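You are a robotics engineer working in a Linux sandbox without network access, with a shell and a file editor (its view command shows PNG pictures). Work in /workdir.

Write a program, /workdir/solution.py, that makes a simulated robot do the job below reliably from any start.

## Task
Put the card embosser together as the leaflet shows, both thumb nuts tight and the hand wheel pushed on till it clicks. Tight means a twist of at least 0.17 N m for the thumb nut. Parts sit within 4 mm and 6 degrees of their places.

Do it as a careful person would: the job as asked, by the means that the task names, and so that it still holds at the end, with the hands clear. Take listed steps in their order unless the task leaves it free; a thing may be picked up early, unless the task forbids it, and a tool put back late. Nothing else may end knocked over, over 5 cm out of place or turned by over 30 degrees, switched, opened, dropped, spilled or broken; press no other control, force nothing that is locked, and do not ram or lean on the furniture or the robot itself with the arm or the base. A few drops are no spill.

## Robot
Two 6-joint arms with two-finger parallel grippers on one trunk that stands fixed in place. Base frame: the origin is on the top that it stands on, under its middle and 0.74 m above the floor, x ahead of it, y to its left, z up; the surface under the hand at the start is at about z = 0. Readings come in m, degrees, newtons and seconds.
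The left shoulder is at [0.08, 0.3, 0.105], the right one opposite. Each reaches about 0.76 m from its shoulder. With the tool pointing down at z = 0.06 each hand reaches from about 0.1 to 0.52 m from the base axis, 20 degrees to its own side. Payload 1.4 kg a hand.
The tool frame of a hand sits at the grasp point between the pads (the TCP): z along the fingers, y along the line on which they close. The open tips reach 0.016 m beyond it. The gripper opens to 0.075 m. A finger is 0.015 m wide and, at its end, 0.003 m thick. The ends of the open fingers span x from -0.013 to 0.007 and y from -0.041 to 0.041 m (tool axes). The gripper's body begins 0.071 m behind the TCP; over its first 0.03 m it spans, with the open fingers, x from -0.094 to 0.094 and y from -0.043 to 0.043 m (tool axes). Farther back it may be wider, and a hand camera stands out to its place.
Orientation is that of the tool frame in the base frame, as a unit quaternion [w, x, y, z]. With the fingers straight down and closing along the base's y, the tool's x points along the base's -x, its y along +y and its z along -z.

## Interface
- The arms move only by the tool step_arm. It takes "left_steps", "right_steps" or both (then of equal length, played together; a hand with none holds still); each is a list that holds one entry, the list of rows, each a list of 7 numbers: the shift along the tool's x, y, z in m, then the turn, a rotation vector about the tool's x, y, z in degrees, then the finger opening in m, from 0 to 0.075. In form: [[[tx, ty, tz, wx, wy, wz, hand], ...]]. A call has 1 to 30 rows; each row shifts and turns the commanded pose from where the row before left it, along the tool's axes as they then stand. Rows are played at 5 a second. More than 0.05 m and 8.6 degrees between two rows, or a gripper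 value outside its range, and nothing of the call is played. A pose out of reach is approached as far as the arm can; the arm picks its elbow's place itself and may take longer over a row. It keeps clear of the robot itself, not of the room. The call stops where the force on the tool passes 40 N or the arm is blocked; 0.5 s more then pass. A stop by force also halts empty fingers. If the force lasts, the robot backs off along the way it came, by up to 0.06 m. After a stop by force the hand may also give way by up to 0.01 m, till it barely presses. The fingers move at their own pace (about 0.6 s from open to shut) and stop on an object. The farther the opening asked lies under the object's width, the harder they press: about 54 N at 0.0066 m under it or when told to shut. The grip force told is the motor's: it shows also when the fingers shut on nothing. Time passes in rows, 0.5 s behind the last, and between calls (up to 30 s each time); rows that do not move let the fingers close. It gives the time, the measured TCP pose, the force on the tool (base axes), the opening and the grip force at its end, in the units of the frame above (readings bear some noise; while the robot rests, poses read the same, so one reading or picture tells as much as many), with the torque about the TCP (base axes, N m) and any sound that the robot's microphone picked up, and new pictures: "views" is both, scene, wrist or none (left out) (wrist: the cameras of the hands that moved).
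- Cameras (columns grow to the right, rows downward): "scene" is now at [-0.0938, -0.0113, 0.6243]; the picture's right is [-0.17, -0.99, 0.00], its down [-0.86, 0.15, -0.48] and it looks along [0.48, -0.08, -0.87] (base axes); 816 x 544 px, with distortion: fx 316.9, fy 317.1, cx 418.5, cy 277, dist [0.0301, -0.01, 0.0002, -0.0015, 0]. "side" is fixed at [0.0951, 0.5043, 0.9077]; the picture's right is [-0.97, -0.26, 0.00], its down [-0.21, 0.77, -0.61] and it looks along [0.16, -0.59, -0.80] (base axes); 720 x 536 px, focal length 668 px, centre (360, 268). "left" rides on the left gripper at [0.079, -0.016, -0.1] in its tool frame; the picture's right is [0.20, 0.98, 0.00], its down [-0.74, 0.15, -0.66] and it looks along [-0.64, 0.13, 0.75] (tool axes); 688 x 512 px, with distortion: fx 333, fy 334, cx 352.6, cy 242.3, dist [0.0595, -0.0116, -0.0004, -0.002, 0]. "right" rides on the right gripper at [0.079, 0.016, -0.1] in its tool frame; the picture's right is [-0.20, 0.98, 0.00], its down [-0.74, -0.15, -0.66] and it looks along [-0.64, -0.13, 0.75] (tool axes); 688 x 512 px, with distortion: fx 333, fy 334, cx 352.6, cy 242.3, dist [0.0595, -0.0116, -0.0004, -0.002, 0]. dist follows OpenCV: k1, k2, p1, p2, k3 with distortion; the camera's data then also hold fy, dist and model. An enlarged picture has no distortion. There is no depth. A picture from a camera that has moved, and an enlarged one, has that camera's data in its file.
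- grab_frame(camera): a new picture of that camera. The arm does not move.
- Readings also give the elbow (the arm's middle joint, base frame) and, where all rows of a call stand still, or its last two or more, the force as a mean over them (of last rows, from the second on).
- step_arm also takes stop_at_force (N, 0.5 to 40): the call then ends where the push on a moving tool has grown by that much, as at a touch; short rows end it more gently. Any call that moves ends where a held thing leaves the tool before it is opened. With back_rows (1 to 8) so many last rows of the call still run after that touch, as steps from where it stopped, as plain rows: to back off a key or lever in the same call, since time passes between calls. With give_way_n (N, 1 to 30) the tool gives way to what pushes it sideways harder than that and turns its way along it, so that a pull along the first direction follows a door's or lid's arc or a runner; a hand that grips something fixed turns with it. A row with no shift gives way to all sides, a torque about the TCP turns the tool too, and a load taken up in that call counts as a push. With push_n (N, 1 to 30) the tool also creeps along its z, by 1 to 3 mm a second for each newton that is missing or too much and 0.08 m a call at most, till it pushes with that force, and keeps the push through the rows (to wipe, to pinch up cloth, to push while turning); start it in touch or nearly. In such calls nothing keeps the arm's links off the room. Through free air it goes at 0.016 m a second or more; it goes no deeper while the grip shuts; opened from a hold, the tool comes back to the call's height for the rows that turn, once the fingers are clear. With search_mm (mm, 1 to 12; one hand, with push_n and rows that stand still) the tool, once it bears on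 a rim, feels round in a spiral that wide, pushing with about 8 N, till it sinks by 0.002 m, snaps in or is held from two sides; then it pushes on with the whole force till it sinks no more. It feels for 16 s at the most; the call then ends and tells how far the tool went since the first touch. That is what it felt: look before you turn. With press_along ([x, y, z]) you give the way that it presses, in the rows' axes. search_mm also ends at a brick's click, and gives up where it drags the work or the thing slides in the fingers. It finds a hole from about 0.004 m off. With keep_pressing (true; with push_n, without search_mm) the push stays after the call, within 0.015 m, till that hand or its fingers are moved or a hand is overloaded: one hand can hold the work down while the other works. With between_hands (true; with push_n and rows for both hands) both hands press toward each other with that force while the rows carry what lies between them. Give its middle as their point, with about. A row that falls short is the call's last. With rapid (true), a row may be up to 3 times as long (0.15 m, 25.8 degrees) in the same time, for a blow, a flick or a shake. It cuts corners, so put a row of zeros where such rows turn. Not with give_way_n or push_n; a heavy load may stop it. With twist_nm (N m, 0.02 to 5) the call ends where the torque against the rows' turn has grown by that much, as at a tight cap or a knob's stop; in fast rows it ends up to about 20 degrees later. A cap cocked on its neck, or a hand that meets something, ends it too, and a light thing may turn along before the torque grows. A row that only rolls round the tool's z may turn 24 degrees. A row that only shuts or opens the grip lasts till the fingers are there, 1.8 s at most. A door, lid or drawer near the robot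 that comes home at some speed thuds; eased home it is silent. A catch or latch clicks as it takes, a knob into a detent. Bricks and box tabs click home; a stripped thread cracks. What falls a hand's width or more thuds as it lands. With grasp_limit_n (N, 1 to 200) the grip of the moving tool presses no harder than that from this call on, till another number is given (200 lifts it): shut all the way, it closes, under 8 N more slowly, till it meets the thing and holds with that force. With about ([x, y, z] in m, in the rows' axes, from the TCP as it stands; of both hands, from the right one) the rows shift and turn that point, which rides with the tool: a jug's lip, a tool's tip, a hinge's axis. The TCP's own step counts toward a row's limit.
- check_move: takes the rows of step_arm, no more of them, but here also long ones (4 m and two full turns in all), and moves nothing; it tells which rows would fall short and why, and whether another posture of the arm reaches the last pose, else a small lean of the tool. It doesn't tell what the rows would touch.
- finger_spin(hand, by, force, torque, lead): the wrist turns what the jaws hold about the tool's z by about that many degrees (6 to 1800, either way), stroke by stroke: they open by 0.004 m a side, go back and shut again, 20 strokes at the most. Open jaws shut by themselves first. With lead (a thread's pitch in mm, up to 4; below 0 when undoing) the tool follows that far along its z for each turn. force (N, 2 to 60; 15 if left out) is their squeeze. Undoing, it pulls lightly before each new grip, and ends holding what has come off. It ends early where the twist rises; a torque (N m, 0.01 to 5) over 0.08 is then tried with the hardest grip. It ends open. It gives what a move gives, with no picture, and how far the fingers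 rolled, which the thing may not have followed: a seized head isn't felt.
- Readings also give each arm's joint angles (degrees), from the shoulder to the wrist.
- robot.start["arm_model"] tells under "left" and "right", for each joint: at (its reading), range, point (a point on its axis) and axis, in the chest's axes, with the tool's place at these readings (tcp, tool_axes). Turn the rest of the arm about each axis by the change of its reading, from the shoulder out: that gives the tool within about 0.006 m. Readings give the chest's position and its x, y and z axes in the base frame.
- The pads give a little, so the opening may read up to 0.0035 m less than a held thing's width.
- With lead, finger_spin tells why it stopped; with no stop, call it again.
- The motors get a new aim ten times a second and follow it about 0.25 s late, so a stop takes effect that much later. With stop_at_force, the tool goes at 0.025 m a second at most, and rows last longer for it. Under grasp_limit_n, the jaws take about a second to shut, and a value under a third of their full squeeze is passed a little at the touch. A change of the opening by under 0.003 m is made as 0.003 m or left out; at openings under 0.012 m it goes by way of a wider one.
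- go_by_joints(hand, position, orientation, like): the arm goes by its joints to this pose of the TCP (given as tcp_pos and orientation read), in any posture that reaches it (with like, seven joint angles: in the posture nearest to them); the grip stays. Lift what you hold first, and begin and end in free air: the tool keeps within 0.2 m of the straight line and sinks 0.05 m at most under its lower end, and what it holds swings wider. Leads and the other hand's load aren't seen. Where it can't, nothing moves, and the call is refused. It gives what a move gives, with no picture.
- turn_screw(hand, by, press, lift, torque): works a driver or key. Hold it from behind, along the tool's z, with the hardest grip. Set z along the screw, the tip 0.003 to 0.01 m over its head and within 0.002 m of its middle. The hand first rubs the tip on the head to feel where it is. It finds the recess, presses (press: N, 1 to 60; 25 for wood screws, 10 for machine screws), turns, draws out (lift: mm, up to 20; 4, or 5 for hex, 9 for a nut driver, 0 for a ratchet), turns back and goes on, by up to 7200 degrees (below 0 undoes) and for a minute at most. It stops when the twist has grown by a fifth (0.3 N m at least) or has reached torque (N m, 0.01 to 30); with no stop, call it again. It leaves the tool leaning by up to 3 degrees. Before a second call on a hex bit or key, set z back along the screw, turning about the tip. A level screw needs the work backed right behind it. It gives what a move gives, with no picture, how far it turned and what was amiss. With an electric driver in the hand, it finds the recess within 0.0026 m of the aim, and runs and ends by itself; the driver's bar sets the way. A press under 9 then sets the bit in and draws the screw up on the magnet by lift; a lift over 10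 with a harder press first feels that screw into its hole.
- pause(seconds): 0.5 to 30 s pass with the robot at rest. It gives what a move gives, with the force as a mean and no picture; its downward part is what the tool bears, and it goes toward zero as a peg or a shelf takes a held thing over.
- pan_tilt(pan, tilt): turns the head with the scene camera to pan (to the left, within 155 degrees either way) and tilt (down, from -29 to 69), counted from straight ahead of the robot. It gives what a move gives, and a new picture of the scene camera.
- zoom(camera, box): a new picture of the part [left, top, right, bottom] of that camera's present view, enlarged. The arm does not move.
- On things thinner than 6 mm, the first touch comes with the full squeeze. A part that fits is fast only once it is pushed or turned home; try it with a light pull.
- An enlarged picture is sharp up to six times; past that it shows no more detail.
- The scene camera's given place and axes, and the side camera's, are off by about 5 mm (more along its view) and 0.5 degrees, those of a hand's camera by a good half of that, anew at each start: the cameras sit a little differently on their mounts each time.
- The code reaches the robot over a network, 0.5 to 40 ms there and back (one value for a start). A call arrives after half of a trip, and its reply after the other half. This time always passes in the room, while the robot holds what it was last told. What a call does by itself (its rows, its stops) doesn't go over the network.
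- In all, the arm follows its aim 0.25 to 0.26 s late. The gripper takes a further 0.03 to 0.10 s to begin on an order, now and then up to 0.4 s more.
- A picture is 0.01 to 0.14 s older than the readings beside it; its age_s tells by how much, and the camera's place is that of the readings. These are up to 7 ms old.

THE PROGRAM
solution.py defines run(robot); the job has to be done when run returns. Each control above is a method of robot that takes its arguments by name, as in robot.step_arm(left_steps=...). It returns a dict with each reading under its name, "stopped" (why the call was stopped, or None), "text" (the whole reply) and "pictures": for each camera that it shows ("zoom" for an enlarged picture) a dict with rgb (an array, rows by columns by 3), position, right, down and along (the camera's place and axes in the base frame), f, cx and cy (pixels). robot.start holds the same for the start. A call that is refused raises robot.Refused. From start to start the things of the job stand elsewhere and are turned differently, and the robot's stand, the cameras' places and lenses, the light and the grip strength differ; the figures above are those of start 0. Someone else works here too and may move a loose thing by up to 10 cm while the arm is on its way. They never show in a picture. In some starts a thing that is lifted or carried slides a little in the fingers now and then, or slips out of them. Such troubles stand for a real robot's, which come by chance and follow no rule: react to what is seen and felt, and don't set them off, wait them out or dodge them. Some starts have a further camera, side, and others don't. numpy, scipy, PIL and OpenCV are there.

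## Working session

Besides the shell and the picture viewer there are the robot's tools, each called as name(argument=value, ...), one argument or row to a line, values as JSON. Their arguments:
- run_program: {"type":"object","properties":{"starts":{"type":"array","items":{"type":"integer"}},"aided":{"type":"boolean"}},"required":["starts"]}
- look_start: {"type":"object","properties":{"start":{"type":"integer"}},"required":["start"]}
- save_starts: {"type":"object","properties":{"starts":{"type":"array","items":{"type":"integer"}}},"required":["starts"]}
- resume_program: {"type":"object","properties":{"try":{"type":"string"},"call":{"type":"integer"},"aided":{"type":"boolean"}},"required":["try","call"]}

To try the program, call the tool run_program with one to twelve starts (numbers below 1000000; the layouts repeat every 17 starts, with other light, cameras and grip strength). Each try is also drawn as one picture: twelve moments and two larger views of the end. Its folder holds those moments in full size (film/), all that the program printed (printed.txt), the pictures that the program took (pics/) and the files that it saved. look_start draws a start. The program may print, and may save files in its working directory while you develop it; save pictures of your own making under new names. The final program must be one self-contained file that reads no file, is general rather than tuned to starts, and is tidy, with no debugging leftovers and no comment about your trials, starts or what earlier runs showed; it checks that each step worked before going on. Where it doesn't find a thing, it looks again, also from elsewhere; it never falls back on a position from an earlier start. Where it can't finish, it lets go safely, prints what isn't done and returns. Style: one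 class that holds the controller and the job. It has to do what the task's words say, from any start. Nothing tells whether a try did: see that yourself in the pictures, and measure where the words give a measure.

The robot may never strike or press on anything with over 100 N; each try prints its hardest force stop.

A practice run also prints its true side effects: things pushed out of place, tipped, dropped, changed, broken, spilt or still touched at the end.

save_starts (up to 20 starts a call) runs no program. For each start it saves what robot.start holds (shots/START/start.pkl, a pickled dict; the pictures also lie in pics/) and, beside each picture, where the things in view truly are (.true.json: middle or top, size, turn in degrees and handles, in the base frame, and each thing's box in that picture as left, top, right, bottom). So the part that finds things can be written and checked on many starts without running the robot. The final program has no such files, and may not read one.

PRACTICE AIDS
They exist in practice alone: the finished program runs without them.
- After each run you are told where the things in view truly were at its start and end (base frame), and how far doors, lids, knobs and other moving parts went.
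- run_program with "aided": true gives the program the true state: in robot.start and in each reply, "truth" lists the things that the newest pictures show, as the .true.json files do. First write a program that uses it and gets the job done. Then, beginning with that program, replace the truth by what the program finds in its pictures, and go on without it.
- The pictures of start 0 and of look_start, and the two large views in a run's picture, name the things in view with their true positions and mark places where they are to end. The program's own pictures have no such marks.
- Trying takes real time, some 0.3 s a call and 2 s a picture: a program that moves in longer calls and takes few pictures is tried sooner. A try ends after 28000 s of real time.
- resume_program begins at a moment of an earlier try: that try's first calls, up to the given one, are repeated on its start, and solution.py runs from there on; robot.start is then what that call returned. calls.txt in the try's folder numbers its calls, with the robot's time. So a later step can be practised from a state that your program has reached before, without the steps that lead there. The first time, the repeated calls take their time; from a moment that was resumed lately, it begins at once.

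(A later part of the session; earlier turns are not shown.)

```bash
cd /workdir && wc -l src/*.py && sed -n 1,480p src/c_job.py
```

```text
  450 src/a_lib.py
  201 src/b_arm.py
  954 src/c_job.py
   81 src/z_dev.py
 1686 total


class Assembly:
    """Controls the robot and does the job. LookupError tells that the held part is gone from
    the fingers, RuntimeError that a step can't be done."""

    def __init__(self, robot):
        self.robot, self.reply = robot, robot.start
        self.arm = arm_of(robot.start, 'right')
        self.frame = thing('frame', frame_pieces())
        self.parts = [thing(kind, part_pieces(kind), seat) for kind, seat in STEPS]
        self.room = shape(room_pieces(), 200)
        self.columns = shape([lathe((49, 0), (49, 260), at=self.arm.points[1][:2] / MM, n=12),
                              lathe((55, 0), (55, 600), n=12)], 20)
        self.bulges = [shape([lathe((93, 0), (93, 1))], 30), shape([lathe((38, 0), (38, 62), n=16)], 20),
                       shape([box(70, 110, -5, 37, -128, -94)], 10)]
        self.built, self.site = self.frame, None
        self.hands, self.white, self.held, self.clicked = {}, None, None, False
        self.attempt, self.mishaps = None, []

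    # ------------------------------------------------------------ moving

    def readings(self):
        """The joint readings, sharpened by the finer reading of the TCP."""
        rounded = np.array(self.reply[self.arm.hand + '_joint angles'])[JOINTS] * DEG
        tool, jacobian = chain(self.arm, rounded)
        lever = jacobian[:3]
        miss = self.reply[self.arm.hand + '_tcp_pos'] - tool[:3, 3]
        return rounded + lever.T @ np.linalg.solve(lever @ lever.T + 0.02 * np.eye(3), miss)

    def tool(self):
        return tool_at(self.arm, self.readings())

    def play(self, path, extra=0.0, **options):
        """Sends the joints along a path of wanted readings, with extra angles on top.
        False if the torque or the arm's reach has ended it early."""
        arm = self.arm
        rows = []
        for command in np.clip(np.array(path) + extra - arm.sag, arm.limits[0] + DEG, arm.limits[1] - DEG):
            aim = chain(arm, command)[0]
            whole = difference(aim, arm.aim)
            for left in range(int(max(norm(whole[:3]) / 0.048, norm(whole[3:]) / DEG / 8.4)) + 1, 0, -1):
                step = inverse(arm.aim) @ moved(arm.aim, difference(aim, arm.aim) / left)
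                row = np.r_[step[:3, 3].round(4), (rotation_vector(step) / DEG).round(2)]
                arm.aim = arm.aim @ pose(rotation(row[3:] * DEG), row[:3])
                rows.append([*row.tolist(), float(arm.opening)])
        arm.goal = path[-1]
        for first in range(0, len(rows), 30):
            self.reply = self.robot.step_arm(**{arm.hand + '_steps': [rows[first:first + 30]]}, **options)
            self.clicked |= any(sound in self.reply['text'] for sound in ('snap', 'click'))
            bumped = 'leant on' in self.reply['text'] or (self.reply['stopped'] and 'twist_nm' not in options)
            cut_short = bumped or self.reply['stopped'] or 'as far as the arm can' in self.reply['text']
            lost = self.held and not self.holding()
            if cut_short or lost:
                arm.goal = self.readings()
            if cut_short:
                arm.aim, arm.adrift = chain(arm, arm.goal)[0], True
            if lost:
                raise LookupError(f'the {self.held.kind} has left the fingers')
            if bumped:
                raise RuntimeError('the arm has run into something')
            if cut_short:
                return False
        return True

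    def moor(self):
        """Sets the commanded pose anew, by a move of the joints, if a stop has left it unknown."""
        arm = self.arm
        if arm.adrift:
            aim = chain(arm, arm.goal)[0]
            try:
                self.reply = self.robot.go_by_joints(
                    hand=arm.hand, position=aim[:3, 3].tolist(), like=np.insert(arm.goal / DEG, 2, 0).tolist(),
                    orientation=np.roll(Rotation.from_matrix(aim[:3, :3]).as_quat(), 1).tolist())
            except self.robot.Refused as refusal:
                print('  moor refused',refusal)#DEV
                return
            print('  moored',(self.readings()-arm.goal)/DEG)#DEV
            arm.aim, arm.sag, arm.adrift = aim, np.zeros(6), False

    def follow(self, path, **options):
        """Plays a path, leading each moving joint by what friction holds it back."""
        path = np.array(path)
        speed = np.diff(np.vstack([self.arm.goal, path]), axis=0)
        total = np.abs(speed).sum(0)
        lead = friction(path) * 0.85 * np.sign(speed) * np.minimum(total / (0.6 * DEG), 1)
        return self.play(path, lead, **options)

    def glide(self, target, stride=0.008):
        """Moves the tool along a straight line."""
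        start = tool_at(self.arm, self.arm.goal)
        step = difference(target, start)
        count = int(max(norm(step[:3]) / stride, norm(step[3:]) / DEG / 4)) + 1
        path = [readings_for(self.arm, moved(start, step * (i + 1) / count)) for i in range(count)]
        if min(slack(self.arm, readings) for readings in path) < -1.5:
            raise RuntimeError('the way is out of reach')
        self.follow(path)

    def shake(self, goal, extra=0.0):
        """Shakes the joints out of their friction, ever more gently, so that they rest on goal."""
        swings = np.repeat(np.linspace(1.3, 0.55, 14) * (-1) ** np.arange(14), 2)
        self.play([goal] * 30, extra + np.outer(np.r_[swings, 0, 0], SHAKE * friction(goal)))

    def settle(self, goal=None):
        """Brings the free arm to rest on goal, and learns how it sags there."""
        goal = self.arm.goal if goal is None else goal
        self.moor()
        self.shake(goal)
        self.arm.sag = np.clip(self.arm.sag + 0.7 * (self.readings() - goal), -1.5 * DEG, 1.5 * DEG)

    def set_fingers(self, opening, limit=200):
        self.arm.opening = min(opening, OPEN)
        rows = [[0.0] * 6 + [self.arm.opening]] * 2
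        self.reply = self.robot.step_arm(**{self.arm.hand + '_steps': [rows]}, grasp_limit_n=limit)

    def at_height(self, tool, height):
        """Readings for the tool at a height, drawn outward as far as the elbow and the camera need."""
        outward = unit((tool[:3, 3] - self.arm.points[0]) * (1, 1, 0))
        options = []
        for way in range(0, 80, 8):
            readings = raised(self.arm, shift(outward * way) @ tool, height)
            if readings is not None:
                options.append((self.room_gap(readings, self.arm.opening) - 0.1 * way * MM, way, readings))
                if options[-1][0] > -0.1 * way * MM or options[-1][0] < options[0][0]:
                    break
        return max(options)[2] if options else None

    def ladder(self, readings, height, stride=0.02):
        """Readings from these up to a height."""
        tool = tool_at(self.arm, readings)
        heights = np.linspace(tool[2, 3], height, int((height - tool[2, 3]) / stride + 0.9) + 1)[1:]
        return [readings] + [self.at_height(tool, z) for z in heights]

    def rise(self, millimetres):
        path = self.ladder(self.arm.goal, tool_at(self.arm, self.arm.goal)[2, 3] + millimetres * MM, 0.008)
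        self.follow([readings for readings in path if readings is not None])

    def travel(self, target):
        """Takes the tool to the readings target, over whatever stands in between."""
        arm = self.arm
        if target is None:
            raise RuntimeError('the way is out of reach')
        self.moor()

        def gaps(path):
            return np.min([(self.clearance(step, arm.opening), self.room_gap(step, arm.opening)) for step in path], 0)

        need = np.minimum((0.018, 0.006), gaps([arm.goal, target]) - 0.002)
        low = max(tool_at(arm, end)[2, 3] for end in (arm.goal, target))
        best = Record(margin=-np.inf, stops=None)
        for height in np.arange(low, max(low, 0.26) + 0.01, 0.02):
            up, down = self.ladder(arm.goal, height), self.ladder(target, height)
            if any(readings is None for readings in up + down):
                continue
            over = between(arm, up[-1], down[-1])
            if len(over) <= 3 or min(self.lowest(readings) for readings in over) > 0.07:
                gap = gaps(over)
                if (gap > np.minimum(need, 0) - 0.002).all() and (gap - need).min() > best.margin:
                    best = Record(margin=(gap - need).min(), stops=up + down[::-1])
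                if best.margin > 0:
                    break
        if best.stops is None:
            raise RuntimeError('there is no clear way')
        self.follow([step for a, b in zip(best.stops, best.stops[1:]) for step in between(arm, a, b)])

    def hover(self, tool, millimetres=0):
        self.travel(self.at_height(tool, tool[2, 3] + millimetres * MM))

    # ------------------------------------------------------------ room to move

    def hand(self, opening):
        key = round(opening / MM)
        if key not in self.hands:
            self.hands[key] = shape(hand_pieces(key * MM), 3)
        return self.hands[key]

    def standing(self, without=None):
        """The models and poses of the things whose places are known."""
        return [(item.coarse, item.pose) for item in [self.frame] + self.parts
                if item.pose is not None and item is not self.held and item is not without]

    def carried(self, tool, opening):
        load = [(self.held.coarse, tool @ self.held.grip)] if self.held else []
        return [(self.hand(opening), tool)] + load

    def lowest(self, readings):
        movers = self.carried(tool_at(self.arm, readings), self.arm.opening)
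        return min(apply(at, model.probes)[:, 2].min() for model, at in movers)

    def clearance(self, readings, opening, loaded=True, without=None):
        """The gap that the hand and its load leave to the frame and the parts."""
        return least_gap(self.carried(tool_at(self.arm, readings), opening)[:1 + loaded], self.standing(without))

    def room_gap(self, readings, opening, loaded=True):
        """The gap that the arm and its load leave to the room and to the robot's columns."""
        gap = least_gap(self.carried(chain(self.arm, readings)[0], opening)[:1 + loaded], [(self.columns, np.eye(4))])
        if self.site is None:
            return gap
        tool = tool_at(self.arm, readings)
        movers = self.carried(tool, opening)[:1 + loaded]
        movers += zip(self.bulges, [*elbow_and_motor(self.arm, readings), tool])
        return min(gap, least_gap(movers, [(self.room, self.site)]))

    def ease(self, tools, opening, without=None):
        """How comfortably the empty hand takes these poses, in degrees or mm to spare.
        Poses like those that have led to trouble count less."""
        postures = [readings_for(self.arm, tool) for tool in tools]
        least = min(4.0, *[slack(self.arm, readings) for readings in postures])
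        for readings in postures:
            if least > -8:
                least = min(least, self.room_gap(readings, opening, False) / MM / 2,
                            self.clearance(readings, opening, False, without) / MM)
        return min(least, least / (1 + 2 * sum(near(tools[0], failed, 15, 9) for failed in self.mishaps)))

    # ------------------------------------------------------------ seeing

    def look(self, points=None):
        """A picture from the wrist camera, enlarged to take in the points."""
        lens = self.arm.lens
        middle, half = lens.size / 2, lens.size / 2
        lens.eye = self.tool() @ self.arm.mount
        if points is not None:
            pixels = np.clip(project(lens, np.array(points)), 0, lens.size)
            half = half * np.clip((np.ptp(pixels, axis=0) / lens.size).max() * 1.1, 0.25, 1)
            middle = np.clip((pixels.min(0) + pixels.max(0)) / 2, half, lens.size - half)
        corners = np.r_[middle - half, middle + half].round().astype(int).tolist()
        shot = self.robot.zoom(camera=self.arm.hand, box=corners)['pictures']['zoom']
        return picture(shot, lens.eye, self.white)

    def around(self, item, margin):
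        """Points that span a thing and a margin in mm round it."""
        at = item.pose if item is not self.held else self.tool() @ item.grip
        return (apply(at, item.coarse.probes)[:, None] + np.vstack([np.eye(3), -np.eye(3)]) * margin * MM).reshape(-1, 3)

    def blockers(self, item):
        """What may hide a thing from the camera."""
        hand = self.carried(self.tool(), self.reply[self.arm.hand + '_opening'])
        return hand[:1 if item is self.held else 2] + self.standing(item)

    def measure(self, pic, item, at, firmness, reach=12, across=Z, expected=None):
        """Fits a thing that should lie within reach mm of a pose. None if it isn't there."""
        blockers = self.blockers(self.frame if item is self.built else item)
        pixels = reach * MM * pic.f / norm(apply(at, item.model.middle) - pic.eye[:3, 3])
        colour = item.kind if item.kind != 'frame' else None
        guess = slide(pic, colour, item.model, at, pixels, blockers, 2 if pixels < 50 else 4, across).pose
        starts = [at, guess] + [guess @ shift(0, y, 0) for y in (-4, 4) if item.kind.endswith('roller')]
        spin = np.r_[0, 0, 0, at[:3, :3] @ item.spin]
        best = max((fit(pic, item.model, start, firmness + 1e7 * np.outer(spin, spin), blockers,
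                        at if expected is None else expected) for start in starts), key=lambda found: found.match)
        best.colour = colour_share(pic, item.kind, item.model, best.pose, blockers)
        tinted = best.colour > (0.25 if best.match > 0.75 else 0.5)
        return best if best.match > 0.6 and (tinted or not colour or item is self.held) else None

    def check_ends(self, pic, part):
        """Turns the rubber roller's pose round if its long stub has shown more at the other end."""
        if part.kind == 'rubber roller' and part.pose is not None:
            stub = shape([lathe((4, 73), (4, 87), (2, 90), axis=1)], 0.5)
            blockers, turned = self.blockers(part) + [(part.coarse, part.pose)], part.pose @ turn(Z, 180)
            for side, at in ((1, part.pose), (-1, turned)):
                found = fit(pic, stub, at, belief(1, 0.1), blockers, widths=(2.5, 1.5, 1))
                part.votes += side * found.share * (found.match - 0.45)
            print('  votes %.2f'%part.votes)#DEV
            if part.votes < 0:
                part.pose, part.votes = turned, -part.votes

    def search(self, pic, item, attitudes, step=0.04):
        """Looks for a thing all over the picture's part of the work area."""
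        blockers = self.blockers(item)
        colour = cv2.integral(painted(pic, item.kind))
        level = 4 if item.model.radius > 0.04 else 2
        guesses = []
        for x in np.arange(0.12, 0.56, step):
            for y in np.arange(-0.48, 0.2, step):
                spot = apply(pose(place=(x, y, 0)) @ attitudes[0], item.model.middle)
                pixel, scale = project(pic, spot), pic.f / norm(spot - pic.eye[:3, 3])
                (left, top), (right, bottom) = np.clip(
                    [pixel - step * scale, pixel + step * scale], 0, pic.size).astype(int)
                area = colour[bottom, right] - colour[top, right] - colour[bottom, left] + colour[top, left]
                if in_picture(pic, pixel) and area > (0.01 * scale) ** 2:
                    reach = 16 * np.ceil(0.65 * step * scale / 16)
                    guesses += [slide(pic, item.kind, item.coarse, pose(place=(x, y, 0)) @ attitude, reach,
                                      blockers[:1], level) for attitude in attitudes]
        guesses.sort(key=lambda guess: -guess.score * min(guess.share + 0.3, 1))
        likely = islice((guess for guess in guesses if guess.share > 0.4 and self.vacant(item, guess.pose)), 8)
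        fits = [self.measure(pic, item, guess.pose, belief((10, 10, 4), (2, 2, 8)), 4) for guess in likely]
        fits = [found for found in fits if found and min(found.match, found.colour) > 0.7 and found.share > 0.45
                and self.vacant(item, found.pose)]
        return max(fits, key=lambda found: found.match + 0.1 * found.share, default=None)

    def vacant(self, item, at):
        """Whether a thing could lie there: in the room and not within another."""
        if self.frame.pose is None:
            return True
        x, y, _ = apply(inverse(self.site) @ at, item.model.middle)
        return x < 0.16 and y > -0.44 and least_gap([(item.coarse, at)], self.standing(item), 0) > -0.0035

    def view_of(self, point, yaw, height=0.17):
        """Readings from which the camera has the point well in view."""
        hinge = unit(np.cross(point - self.arm.points[0], Z))
        sight = self.arm.mount[:3, :3] @ (0, -0.36, 1)
        for lean in range(0, 60, 3):
            axes = (turn(hinge, lean) @ turn(Z, yaw) @ turn(Y, 180))[:3, :3]
            eye, way = axes @ self.arm.mount[:3, 3], axes @ sight
            tool = pose(axes, point - eye - way * (point[2] - eye[2] - height) / way[2])
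            readings = readings_for(self.arm, tool)
            if slack(self.arm, readings) > 0 and min(self.clearance(readings, self.arm.opening),
                                                     self.room_gap(readings, self.arm.opening)) > 0.008:
                return readings
        return None

    def see_frame(self, pic, reach=10, firmness=belief(3, 0.7)):
        """Brings the frame's pose, and that of the parts in it, up to date."""
        found = self.measure(pic, self.built, self.frame.pose, firmness, reach, pic.eye[:3, 2], self.site)
        if found:
            self.frame.pose = found.pose
            for part in self.parts:
                if part.fitted is not None:
                    part.pose = found.pose @ part.fitted
        return found

    def view_frame(self):
        self.arm.opening = 0.0
        self.travel(self.view_of(apply(self.site, np.array([-25, 0, 45]) * MM), -40, 0.16))

    def take_landmark(self, part):
        """Measures a fitted part well, so that it can stand in for the frame where that is hidden."""
        self.view_frame()
        pic = self.look()
        for _ in range(3):
            self.built = thing('frame', frame_pieces() + [
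                placed(piece, other.fitted) for other in self.parts
                if other.kind in LANDMARKS and other.fitted is not None for piece in part_pieces(other.kind)])
            self.see_frame(pic)
            found = self.measure(pic, part, part.pose, belief((2, 2, 0.02), (0.01, 0.01, 2), self.frame.pose), 3)
            print('  landmark',self.robot.n,found and ('%.2f'%found.match,fmt(inverse(self.seated(part))@found.pose)),fmt(self.frame.pose))#DEV
            if found:
                part.fitted = inverse(self.frame.pose) @ found.pose

    def see_stud(self, nut):
        """Finds just where the nut's stud stands, since the bridge plate has play on it."""
        stud = shape([lathe((3, 0.5), (3, 10.5), (2, 11.5), n=16)], 0.4)
        pic = self.look(apply(self.seated(nut), np.vstack([np.eye(3), -np.eye(3)]) * 0.04))
        self.see_frame(pic)
        at = self.frame.pose @ nut.seat
        found = fit(pic, stud, at, belief((1, 1, 0.02), 0.01, at), self.blockers(self.frame), widths=(3, 2, 1.5, 1))
        print('  stud',self.robot.n,'%.2f %.2f'%(found.match,found.share),fmt(inverse(at)@found.pose))#DEV
        pic.items.append((stud,found.pose,True,self.blockers(self.frame)))#DEV
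        if found.match > 0.6 and near(found.pose, at, 2, 1):
            nut.seat = inverse(self.frame.pose) @ found.pose

    # ------------------------------------------------------------ getting to know the place

    def park_left_arm(self):
        """Takes the idle hand up and aside, out of the right arm's way."""
        w, x, y, z = self.reply['left_orientation']
        step = Rotation.from_quat([x, y, z, w]).inv().apply([-0.012, 0.02, 0.008])
        self.reply = self.robot.step_arm(left_steps=[[[*step.tolist(), 0, 0, 0, OPEN]] * 5])

    def align_camera(self, pic):
        """Finds how the camera really sits, from where the fingers show."""
        outline, tool = finger_outline(self.reply[self.arm.hand + '_opening']), self.tool()
        guess = slide(pic, None, outline, tool, 24, across=pic.eye[:3, 2])
        found = fit(pic, outline, guess.pose, belief(5, 0.15), expected=tool)
        return inverse(found.pose) @ pic.eye if found.match > 0.85 else None

    def find_frame(self):
        for point, yaw in (((0.33, -0.04, 0.03), -60), ((0.36, -0.08, 0.03), 10), ((0.33, 0.06, 0.03), 40),
                           ((0.33, -0.2, 0.03), -60)):
            self.travel(self.view_of(np.array(point), yaw, 0.2))
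            pic = self.look()
            self.white = pic.white
            found = self.search(pic, self.frame, [turn(Z, angle) for angle in (0, -7, 7, -14, 14)], 0.05)
            if found:
                self.frame.pose = self.site = found.pose
                return
        raise RuntimeError("the frame isn't to be seen")

    def calibrate(self):
        """Views the frame, which stands level on the table, from several sides, and works out
        the camera's mount and the errors of the joint readings from that."""
        arm, views, mounts = self.arm, [], []
        for x, y, yaw, height in ((30, -20, -55, 0.17), (30, 50, 0, 0.2), (-30, 20, 100, 0.17), (-50, -50, 50, 0.17),
                                  (-10, -60, -10, 0.17)):
            target = self.view_of(apply(self.frame.pose, np.array([x, y, 40]) * MM), yaw, height)
            if target is None:
                continue
            self.travel(target)
            pic = self.look()
            mounts.append(self.align_camera(pic))
            if self.see_frame(pic, 25, belief(15, 5)):
                views.append((self.readings(), inverse(self.frame.pose) @ pic.eye))
        mounts = [difference(mount, arm.mount) for mount in mounts if mount is not None]
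        if len(views) < 2 or not mounts:
            raise RuntimeError("the camera can't be calibrated")
        arm.mount = moved(arm.mount, np.median(mounts, axis=0))
        start = pose(place=self.frame.pose[:3, 3] * (1, 1, 0))

        def misses(x):
            frame = moved(start, np.r_[x[6:9], 0, 0, x[9]])
            errors = [difference(frame @ eye, chain(arm, readings + x[:6])[0] @ arm.mount) for readings, eye in views]
            return np.r_[(errors / np.repeat([1.2 * MM, 0.3 * DEG], 3)).ravel(),
                         x[:6] / (np.array([1, 1, 1, 1.5, 2, 3]) * DEG), x[8] / MM]

        x = least_squares(misses, np.zeros(10), x_scale=0.01).x
        print((misses(x)[:-7].reshape(-1,6)*np.repeat([1.2,.3],3)).round(1))#DEV
        arm.offset = x[:6]
        self.frame.pose = self.site = moved(start, np.r_[x[6:9], 0, 0, x[9]])

    def attitudes(self, part):
        """The ways in which a part may lie."""
        step, span = {'thumb nut': (1, 0.5), 'rubber roller': (6, 360), 'hand wheel': (12, 180)}.get(
            part.kind, (6 if part.model.radius > 0.04 else 15, 180))
        return [shift(0, 0, height) @ turn(Z, yaw) for height in KINDS[part.kind].rest
                for yaw in np.arange(0, span, step) - span / 2]

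    def survey(self, wanted):
        """Looks over the work area, view by view, until the wanted parts are found."""
        self.set_fingers(0.0)
        for x, y, yaw in ((-30, -180, -75), (-50, -290, -75), (60, -230, -20), (-110, -250, -60),
                          (-20, -230, 60), (-90, -60, -50), (0, 80, 50), (70, -60, 20)):
            target = self.view_of(apply(self.site, np.array([x, y, 15]) * MM), yaw)
            if target is None:
                continue
            self.travel(target)
            pic = self.look()
            for part in sorted(self.parts, key=lambda part: -part.model.radius):
                if part.pose is None:
                    found = self.search(pic, part, self.attitudes(part))
                    part.pose, part.votes = found and levelled(part, found.pose), 0.0
                    self.check_ends(pic, part)
            if all(part.pose is not None for part in wanted):
                return

    # ------------------------------------------------------------ choosing a grip

    def seated(self, part, back=0.0, twin=None):
        """The part's pose at its seat, or back mm before it."""
        twin = part.twin if twin is None else twin
        return self.frame.pose @ shift(KINDS[part.kind].way * back) @ part.seat @ twin

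    def best_twin(self, part, ease_with):
        """The easiest of the part's like-looking turns, as (ease, twin)."""
        best = (-99.0, None)
        for index, twin in enumerate(KINDS[part.kind].twins):
            if best[0] < 3.5 - 0.1 * index:
                best = max(best, (ease_with(twin) - 0.1 * index, twin), key=lambda option: option[0])
        return best

    def ease_lying(self, part, at, grip):
        return self.best_twin(part, lambda twin: self.ease(
            [shift(0, 0, up) @ at @ twin @ grip for up in (0, 14, 30)], KINDS[part.kind].spread[0], part))

    def ease_seated(self, part, grip):
        kind = KINDS[part.kind]

        def ease_with(twin):
            tools = [self.seated(part, back, twin) @ grip for back in (kind.entry + 12, kind.short, kind.entry / 2)]
            ease = self.ease(tools, kind.spread[1], part)
            if part.kind != 'hand wheel' or ease < -20:
                return ease
            goal, seat = readings_for(self.arm, tools[1]), self.seated(part)
            return min(ease, slack(self.arm, goal + bend(self.arm, goal, seat[:3, 3], -seat[:3, 1] * PUSH)) + 2)

        return self.best_twin(part, ease_with)

    def choose_grip(self, part, at, ease_there, spare=()):
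        """The grip that suits both the part lying at a pose and the place where it goes."""
        best = Record(score=-99.0, ease=-99.0)
        for grip in [*KINDS[part.kind].grips, *spare]:
            if best.score >= 4 - grip.cost:
                break
            here, twin = self.ease_lying(part, at, grip.tool)
            if here - grip.cost > best.score:
                there, twin_there = ease_there(grip.tool)
                if min(here, there) - grip.cost > best.score:
                    best = Record(score=min(here, there) - grip.cost, ease=min(here, there), tool=grip.tool,
                                  twin=twin, twin_there=twin_there)
        return best

    # ------------------------------------------------------------ taking a part
```

```bash
cd /workdir && sed -n '481,$p' src/c_job.py
```

```text
    def see_lying(self, part, margin, reach):
        pic = self.look(self.around(part, margin))
        found = self.measure(pic, part, levelled(part, part.pose), belief((8, 8, 3), (1, 1, 8)), reach)
        part.pose = found and found.pose
        self.check_ends(pic, part)
        return found

    def see_grip(self, pic):
        """Finds how the held part lies in the fingers now."""
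        part, tool = self.held, self.tool()
        firmness = belief((5, 1.5, 5), (3, 10, 3), tool)
        if part.gauged is not None:
            firmness = belief((3, 3, 0.02), 0.2, pic.eye)
        for swing in (0, 12, -12, 25, -25):
            at = tool @ turn(Y, swing, np.array([0, 0, 0.008])) @ part.grip
            found = self.measure(pic, part, at, firmness, 10, pic.eye[:3, 2])
            if found and found.match > 0.7:
                part.grip = inverse(tool) @ found.pose
                return found
        return None

    def holding(self):
        width = KINDS[self.held.kind].width
        return width - 0.005 < self.reply[self.arm.hand + '_opening'] < width + 0.003

    def take(self, part, plan):
        """Grips the part as planned. False if it doesn't lie where it was seen."""
        kind = KINDS[part.kind]
        part.pose = planned = part.pose @ plan.twin
        self.attempt = part.pose @ plan.tool
        self.arm.opening = kind.spread[0]
        self.hover(self.attempt, 50)
        if not self.see_lying(part, 25, 15):
            return False
        ease = self.ease([part.pose @ plan.tool], kind.spread[0], part)
        if not near(part.pose, planned, 12, 6) or ease < min(plan.ease, 2) - 1.5:
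            return False
        self.glide(shift(0, 0, 30) @ part.pose @ plan.tool)
        self.glide(shift(0, 0, 3) @ part.pose @ plan.tool)
        for attempt in range(4):
            if not self.see_lying(part, 15, 8):
                self.rise(50)
                return False
            print('  grasp miss',fmt(inverse(part.pose @ plan.tool)@self.tool()))#DEV
            if not near(part.pose, planned, 20, 15):
                raise RuntimeError(f'the {part.kind} lies otherwise than it seemed')
            if near(part.pose @ plan.tool, self.tool(), 1.5 + 0.5 * attempt, 2 + 0.5 * attempt):
                break
            self.settle(readings_for(self.arm, part.pose @ plan.tool))
        else:
            raise RuntimeError(f"the fingers don't get to the {part.kind}")
        self.set_fingers(kind.width - 0.008)
        self.held, part.lay, part.grip = part, part.pose, inverse(self.tool()) @ part.pose
        self.arm.empty_sag = self.arm.sag.copy()
        print('  gripped',self.reply['right_opening'],self.reply['right_gripper_force'])#DEV
        if not self.holding():
            self.let_go(kind.spread[0], 50)
            raise RuntimeError(f"the {part.kind} isn't between the fingers")
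        return True

    def let_go(self, opening, rise):
        part = self.held
        part.pose, part.gauged, self.held = self.tool() @ part.grip, None, None
        self.arm.goal = self.readings()
        self.play([self.arm.goal])
        self.set_fingers(opening)
        self.arm.sag = self.arm.empty_sag
        self.rise(rise)

    # ------------------------------------------------------------ putting a part in

    def sunk(self, readings, millimetres):
        """The readings after the shoulder alone has lowered the tool: at the frame's
        height that is straight down, and friction holds the other joints still."""
        return readings - np.eye(6)[1] * millimetres * MM / chain(self.arm, readings)[1][2, 1]

    def see_both(self, part):
        """Measures the held part and the frame in one picture."""
        pic = self.look(self.around(part, 35) if part.kind.endswith('block') else None)
        if part.kind == 'thumb nut':
            self.see_frame(pic)
            pic = self.look(self.around(part, 20))
        if not self.see_grip(pic):
            raise RuntimeError(f"the {part.kind} isn't to be seen in the fingers")
        if part.kind != 'thumb nut':
            self.see_frame(pic)
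        return pic

    def astray(self, part, at, back):
        """How far, along the frame's axes, the part's leading points are off their way in."""
        probes = part.coarse.probes
        lead = probes @ part.twin[:3, :3].T @ KINDS[part.kind].way
        front = probes[lead < lead.min() + MM]
        off = (apply(at, front) - apply(self.seated(part, back), front)) @ self.frame.pose[:3, :3]
        return off[np.abs(off).argmax(0), range(3)]

    def advanced(self, part, readings, millimetres):
        """The readings after the held part has gone so far along its way in."""
        if part.kind != 'hand wheel':
            return self.sunk(readings, millimetres)
        step = pose(place=-self.frame.pose[:3, 1] * millimetres * MM)
        return readings_for(self.arm, step @ tool_at(self.arm, readings))

    def line_up(self, part, gap=5.0):
        """Brings the held part to rest gap mm before its way in."""
        kind = KINDS[part.kind]
        for attempt in range(10):
            touch = readings_for(self.arm, self.seated(part, kind.entry) @ inverse(part.grip))
            goal = self.advanced(part, touch, -gap)
            if attempt == 0:
                self.follow(between(self.arm, self.arm.goal, goal, 0.008))
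            self.settle(goal)
            self.see_both(part)
            height = self.before_seat(part) - kind.entry
            off = self.astray(part, tool_at(self.arm, self.advanced(part, self.readings(), height)) @ part.grip, kind.entry)
            print('  line up',self.robot.n,'height %.1f'%height,'off',off/MM,'joints',(self.readings()-goal)/DEG,'grip',fmt(part.grip))#DEV
            if (np.abs(off) < kind.play * (1 + attempt / 10)).all():
                break
        return height

    def before_seat(self, part):
        """How many mm the held part still has to go."""
        off = (self.tool() @ part.grip - self.seated(part))[:3, 3]
        return off @ self.frame.pose[:3, :3] @ KINDS[part.kind].way / MM

    def work_to(self, target, shake=1.0):
        """Takes the tool straight to a pose, shaking the joints so that the part finds its way."""
        start = tool_at(self.arm, self.arm.goal)
        step = difference(target, start)
        count = 2 * int(norm(step[:3]) / 0.008) + 4
        shares = np.minimum(np.arange(1, count + 5) / count, 1)
        path = np.repeat([readings_for(self.arm, moved(start, step * share)) for share in shares], 2, axis=0)
        swings = np.repeat(np.r_[[shake] * count, 0.9, 0.7, 0.5, 0] * (-1) ** np.arange(count + 4), 2)
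        self.play(path, np.outer(swings, SHAKE) * friction(path))

    def work_in(self, part, back, shake=1.0):
        self.work_to(self.seated(part, back) @ inverse(part.grip), shake)

    def sink(self, millimetres, far_enough=lambda: False):
        """Lowers the tool by the shoulder alone, ever more firmly, until it is far enough down."""
        goal = self.sunk(self.arm.goal, millimetres)
        for lead in (0.1, 0.7, 1.3):
            self.play([goal] * 3, np.eye(6)[1] * (friction(goal) + lead * DEG))
            if far_enough():
                return

    def press(self, wheel, back, force):
        """Presses the held wheel along the stub, back mm before its seat. Each joint is led by
        what the force bends it, so the soft wrist keeps the wheel square."""
        at = self.seated(wheel, back)
        goal = readings_for(self.arm, at @ inverse(wheel.grip))
        self.shake(goal, bend(self.arm, goal, at[:3, 3], -at[:3, 1] * force))

    def gauge(self, nut):
        """Sets the held nut's flat on the tip of the stud, to learn how far off the camera it is."""
        entry = KINDS[nut.kind].entry
        for _ in range(3):
            self.glide(self.seated(nut, entry + 6) @ inverse(nut.grip) @ shift(0, 7, 0))
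            self.settle()
            self.sink(11)
            eye = self.see_both(nut).eye[:3, 3]
            at = self.tool() @ nut.grip
            sight, rise = apply(at, nut.model.middle) - eye, entry - self.before_seat(nut)
            at = pose(place=sight / sight[2] * rise * MM) @ at
            aside = norm((inverse(self.seated(nut)) @ at)[:2, 3]) / MM
            print('  gauge %.1f aside %.1f'%(-rise,aside))#DEV
            if 4.5 < aside < 11 and abs(rise) < 6:
                nut.gauged = nut.grip = inverse(self.tool()) @ at
            self.rise(12)
            if nut.gauged is not None:
                return
        raise RuntimeError("the thumb nut doesn't meet its stud")

    def enter(self, part):
        """Lines the held part up and starts it on its way in. False if it stays out."""
        kind = KINDS[part.kind]
        if part.kind == 'thumb nut':
            part.gauged = None
            self.gauge(part)
        if part.kind == 'hand wheel':
            self.line_up(part, 3)
            self.press(part, kind.entry - 2, 1.2)
        else:
            self.sink(self.line_up(part, 5) + 7, lambda: self.before_seat(part) < kind.entry - 4)
            for shake in (1.2, 1.7):
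                if self.before_seat(part) > kind.entry - 4:
                    self.work_in(part, kind.entry - 10, shake)
                    print('  shaken',shake,'in %.1f'%(kind.entry-self.before_seat(part)))#DEV
        self.see_both(part)
        print('  seen in %.1f'%(kind.entry-self.before_seat(part)))#DEV
        return self.before_seat(part) < kind.entry - 3.3

    def lower_in(self, part):
        """Works the entered part down. False unless it gets far enough to be let go."""
        kind = KINDS[part.kind]
        self.work_in(part, kind.short or -4)
        print('  down %.1f'%self.before_seat(part),self.reply['right_contact_force'])#DEV
        pic = self.look()
        self.see_frame(pic)
        self.see_grip(pic)
        print('  seen down %.1f'%self.before_seat(part))#DEV
        return self.before_seat(part) < kind.entry - max(3.3, kind.entry / 2 - 2.5)

    def push_home(self, wheel):
        """Pushes the wheel on, ever harder, until it clicks, and lets go of it."""
        self.clicked = False
        for force in (3, 3, 12, 17, 21, 25, PUSH):
            self.press(wheel, max(self.before_seat(wheel) - 2, 1), force)
            print('  push',force,'%.1f'%self.before_seat(wheel),self.reply['right_contact_force'])#DEV
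            if self.clicked or self.arm.adrift:
                break
            self.see_frame(self.look())
        self.press(wheel, self.before_seat(wheel), 0)
        self.let_go(KINDS[wheel.kind].spread[1], 70)

    def draw_out(self, part):
        self.moor()
        self.glide(self.seated(part, KINDS[part.kind].entry + 8) @ inverse(part.grip))

    def insert(self, part):
        """Takes the held part to its seat and lets go of it there."""
        kind = KINDS[part.kind]
        self.rise(30)
        self.attempt = self.seated(part, kind.entry + 12) @ inverse(part.grip)
        self.hover(self.seated(part, kind.entry + kind.hover) @ inverse(part.grip))
        self.settle()
        self.see_both(part)
        if part.kind == 'thumb nut':
            self.see_stud(part)
        for _ in range(5):
            if self.enter(part):
                if part.kind == 'hand wheel':
                    return self.push_home(part)
                if self.lower_in(part):
                    return self.let_go(kind.spread[1], kind.entry + 25)
            self.draw_out(part)
        raise RuntimeError(f"the {part.kind} won't go in")

    def on_its_way(self, part, at):
        """How many mm a part at this pose has to go, or None if it isn't on its way in."""
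        kind = KINDS[part.kind]
        off = apply(inverse(self.frame.pose), at[:3, 3]) - part.seat[:3, 3]
        along = off @ kind.way
        if norm(off - along * kind.way) < 0.003 and -0.003 < along < (kind.entry - 2) * MM:
            return along / MM
        return None

    def inspect(self, part):
        """Finds where a part has got to that was let go in the frame, from up to three sides."""
        left, best, back = part.pose, None, 6 if part.kind == 'thumb nut' else 0
        for yaw in (None, -20, 60):
            part.pose = left
            if yaw is not None:
                self.arm.opening = OPEN
                self.travel(self.view_of(left[:3, 3], yaw))
            pic = self.look(self.around(part, 50))
            self.see_frame(pic)
            for at in (self.seated(part, back), left):
                found = self.measure(pic, part, at, belief(3, 3), 5)
                print('  placed',self.robot.n,found and ('%.2f %.2f'%(found.match,found.share),fmt(inverse(self.seated(part))@found.pose)))#DEV
                if found and near(found.pose, self.seated(part, back), 3, 4):
                    part.pose = found.pose
                    return self.check_ends(pic, part)
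                best = max(filter(None, (best, found)), key=lambda option: option.match, default=None)
        part.pose = best and best.pose

    def sits(self, part):
        return (part.pose is not None and near(part.pose, self.seated(part), 3, 4)
                and (self.clicked or part.kind != 'hand wheel'))

    def stroke_for(self, nut):
        """The tool's poses, from the seated nut, through the widest clockwise stroke."""
        x, y, _ = apply(inverse(self.frame.pose), self.arm.points[0]) - nut.seat[:3, 3]
        outward = np.arctan2(-y, -x) / DEG
        for half in (60, 45, 30, 20):
            for tilt in (10, 15, 20, 25):
                tools = [self.frame.pose @ nut.seat @ grasp(outward + yaw, tilt, (0, 0, 9.5), 3.5)
                         for yaw in np.arange(half, -half - 1, -5)]
                if self.ease([shift(0, 0, 7) @ tool for tool in tools[::2]], KINDS[nut.kind].spread[1], nut) > 1:
                    print('  stroke',half,tilt)#DEV
                    return [inverse(self.frame.pose @ nut.seat) @ tool for tool in tools]
        raise RuntimeError("the thumb nut can't be turned")

    def height_of(self, nut, guess):
        """Measures how many mm the nut stands above its seat. None if it isn't on its stud."""
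        pic = self.look(self.around(nut, 45))
        self.see_frame(pic)
        found = self.measure(pic, nut, self.seated(nut, guess), belief((0.3, 0.3, 3), 0.5), 3)
        return found and (inverse(self.seated(nut)) @ found.pose)[2, 3] / MM

    def tighten(self, nut, height):
        """Turns the nut down its stud, stroke by stroke, until it twice withstands the torque."""
        spread, stroke, firm = KINDS[nut.kind].spread[1], self.stroke_for(nut), 0

        def path():
            return [readings_for(self.arm, self.seated(nut, height, np.eye(4)) @ tool) for tool in stroke]

        self.arm.opening = spread
        self.hover(tool_at(self.arm, path()[0]), 25)
        self.see_frame(self.look())
        self.follow(between(self.arm, self.arm.goal, path()[0], 0.008))
        for count in range(70):
            self.settle(path()[0])
            if count % 4 == 0:
                seen = self.height_of(nut, height)
                print('  stroke',count,'height %.1f'%height,seen)#DEV
                height = height if seen is None else seen
            self.set_fingers(0.0, 32)
            start = self.tool()
            stopped = not self.follow(path()[1:], twist_nm=0.25)
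            turned = -difference(self.tool(), start)[5] / DEG
            if stopped: print('  stopped after %.0f'%turned,self.reply['right_moment'])#DEV
            firm = (firm + 1 if turned < 25 else 1) if stopped else 0
            height = max(height - turned / 360, 0)
            nut.pose = self.seated(nut, height)
            self.set_fingers(spread)
            self.moor()
            if firm == 2:
                break
            self.follow(path()[:round(turned / 5)][::-2] + path()[:1])
        seen = self.height_of(nut, 0)
        print('  final',seen)#DEV
        self.rise(30)
        nut.pose = None if seen is None else self.seated(nut, seen)
        if firm < 2:
            raise RuntimeError("the thumb nut doesn't get tight")

    def free_spots(self, part):
        """Poses in which the part could stand on the bare table before the frame."""
        for x, y in ((-145, -35), (-135, -55), (-160, -10), (-145, 20)):
            spot = self.site @ shift(x, y, KINDS[part.kind].rest[0] - 4)
            if least_gap([(part.coarse, spot)], self.standing(part)) > 0.015:
                yield spot

    def staging_for(self, part):
        """The best way to move the part to where it can be gripped as its seat needs."""
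        best = Record(score=-99.0, ease=-99.0)
        for spot in self.free_spots(part):
            onward = self.choose_grip(part, spot, lambda grip: self.ease_seated(part, grip))
            if onward.score > best.score:
                plan = self.choose_grip(part, part.pose, lambda grip: self.ease_lying(part, spot, grip),
                                        KINDS[part.kind].spare)
                if min(plan.score, onward.score) > best.score:
                    best = Record(score=min(plan.score, onward.score), ease=min(plan.ease, onward.ease), plan=plan,
                                  spot=spot @ plan.twin_there)
            if best.ease > 1.5:
                break
        return best

    def put_down(self, part, spot):
        """Stands the held part on a spot."""
        self.rise(30)
        self.hover(spot @ inverse(part.grip), 25)
        self.see_grip(self.look(self.around(part, 25)))
        self.glide(shift(0, 0, 6) @ spot @ inverse(part.grip))
        self.settle()
        self.sink(8)
        self.let_go(KINDS[part.kind].spread[0], 40)

    def plan_for(self, part):
        """The best grip for a part, for which a like part that lies better may stand in."""
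        options = [(self.choose_grip(other, other.pose, lambda grip: self.ease_seated(part, grip)), other)
                   for other in self.parts if other.kind == part.kind and other.fitted is None and other.pose is not None]
        plan, other = max(options, key=lambda option: option[0].score)
        part.pose, other.pose = other.pose, part.pose
        return plan

    def bring(self, part):
        """Moves a part from where it lies into the frame, or else to where it is easier to grip."""
        plan = self.plan_for(part)
        print('  plan',part.kind,'ease %.1f'%plan.ease,plan.ease>-99 and fmt(plan.tool@turn(Y,180)),fmt(part.pose))#DEV
        staging = self.staging_for(part) if plan.ease < 1 else None
        if staging: print('  stage','%.1f'%staging.ease,staging.ease>-99 and (fmt(staging.plan.tool@turn(Y,180)),fmt(staging.spot)))#DEV
        if staging and staging.ease > plan.ease + 1:
            if self.take(part, staging.plan):
                self.put_down(part, staging.spot)
        elif plan.ease < -1.5:
            part.pose = None
            raise RuntimeError(f'the {part.kind} is out of reach')
        elif self.take(part, plan):
            part.twin = plan.twin_there
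            self.insert(part)
            self.inspect(part)

    def push_again(self, wheel):
        """Grips the wheel where it is, on its stub, and pushes it on."""
        plan = self.choose_grip(wheel, wheel.pose, lambda grip: self.ease_seated(wheel, grip))
        wheel.pose, wheel.twin = self.seated(wheel, self.on_its_way(wheel, wheel.pose), np.eye(4)), plan.twin_there
        plan.twin = wheel.twin
        if self.take(wheel, plan):
            self.push_home(wheel)
            self.inspect(wheel)

    def fit_part(self, part):
        """One go at fitting a part, from wherever it lies."""
        def started(kind):
            return part.kind == kind and part.pose is not None and self.on_its_way(part, part.pose) is not None

        if part.pose is None:
            self.survey([part])
        if part.pose is None and part.lay is not None:
            part.pose = self.seated(part)
            self.inspect(part)
            if self.sits(part):
                return self.note_fitted(part)
        if part.pose is None:
            raise RuntimeError(f"the {part.kind} isn't to be found")
        if started('hand wheel'):
            self.push_again(part)
        elif not started('thumb nut'):
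            self.bring(part)
        if started('thumb nut'):
            self.tighten(part, self.on_its_way(part, part.pose))
        if self.sits(part):
            self.note_fitted(part)

    def note_fitted(self, part):
        part.fitted, part.pose = inverse(self.frame.pose) @ self.seated(part), self.seated(part)
        if part.kind in LANDMARKS + ('thumb nut',):
            self.take_landmark(part if part.kind in LANDMARKS else self.parts[7])

    def free_hand(self):
        """Frees the hand after trouble. A part that it still holds goes back to where it lay."""
        part = self.held
        self.moor()
        if part is None:
            self.rise(40)
        elif not self.holding():
            self.let_go(self.arm.opening, 40)
            part.pose = None
        elif self.on_its_way(part, self.tool() @ part.grip) is None:
            self.put_down(part, part.lay)
        elif part.kind == 'hand wheel':
            self.let_go(KINDS[part.kind].spread[1], 70)
        else:
            self.draw_out(part)
            self.put_down(part, part.lay)

    def assemble(self):
        if self.frame.pose is None:#DEV
            self.park_left_arm()
            self.find_frame()
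            self.calibrate()
            self.survey(self.parts)
        troubled = False
        for part in self.parts:
            for _ in range(10):
                if part.fitted is not None:#DEV
                    break#DEV
                self.mark(part.kind)#DEV
                try:
                    if troubled:
                        self.free_hand()
                    troubled, self.attempt = False, None
                    self.fit_part(part)
                except (LookupError, RuntimeError, self.robot.Refused) as trouble:
                    if type(trouble) not in (LookupError,RuntimeError,self.robot.Refused): raise#DEV
                    print(f'Trying again: {trouble}.')
                    if self.attempt is not None and isinstance(trouble, RuntimeError):
                        self.mishaps.append(self.attempt)
                    troubled = True
                if part.fitted is not None:
                    break
            else:
                raise RuntimeError(f"the {part.kind} can't be fitted")

    def run(self):
        self.assemble()
        self.view_frame()


def run(robot):
    Assembly(robot).run()
```

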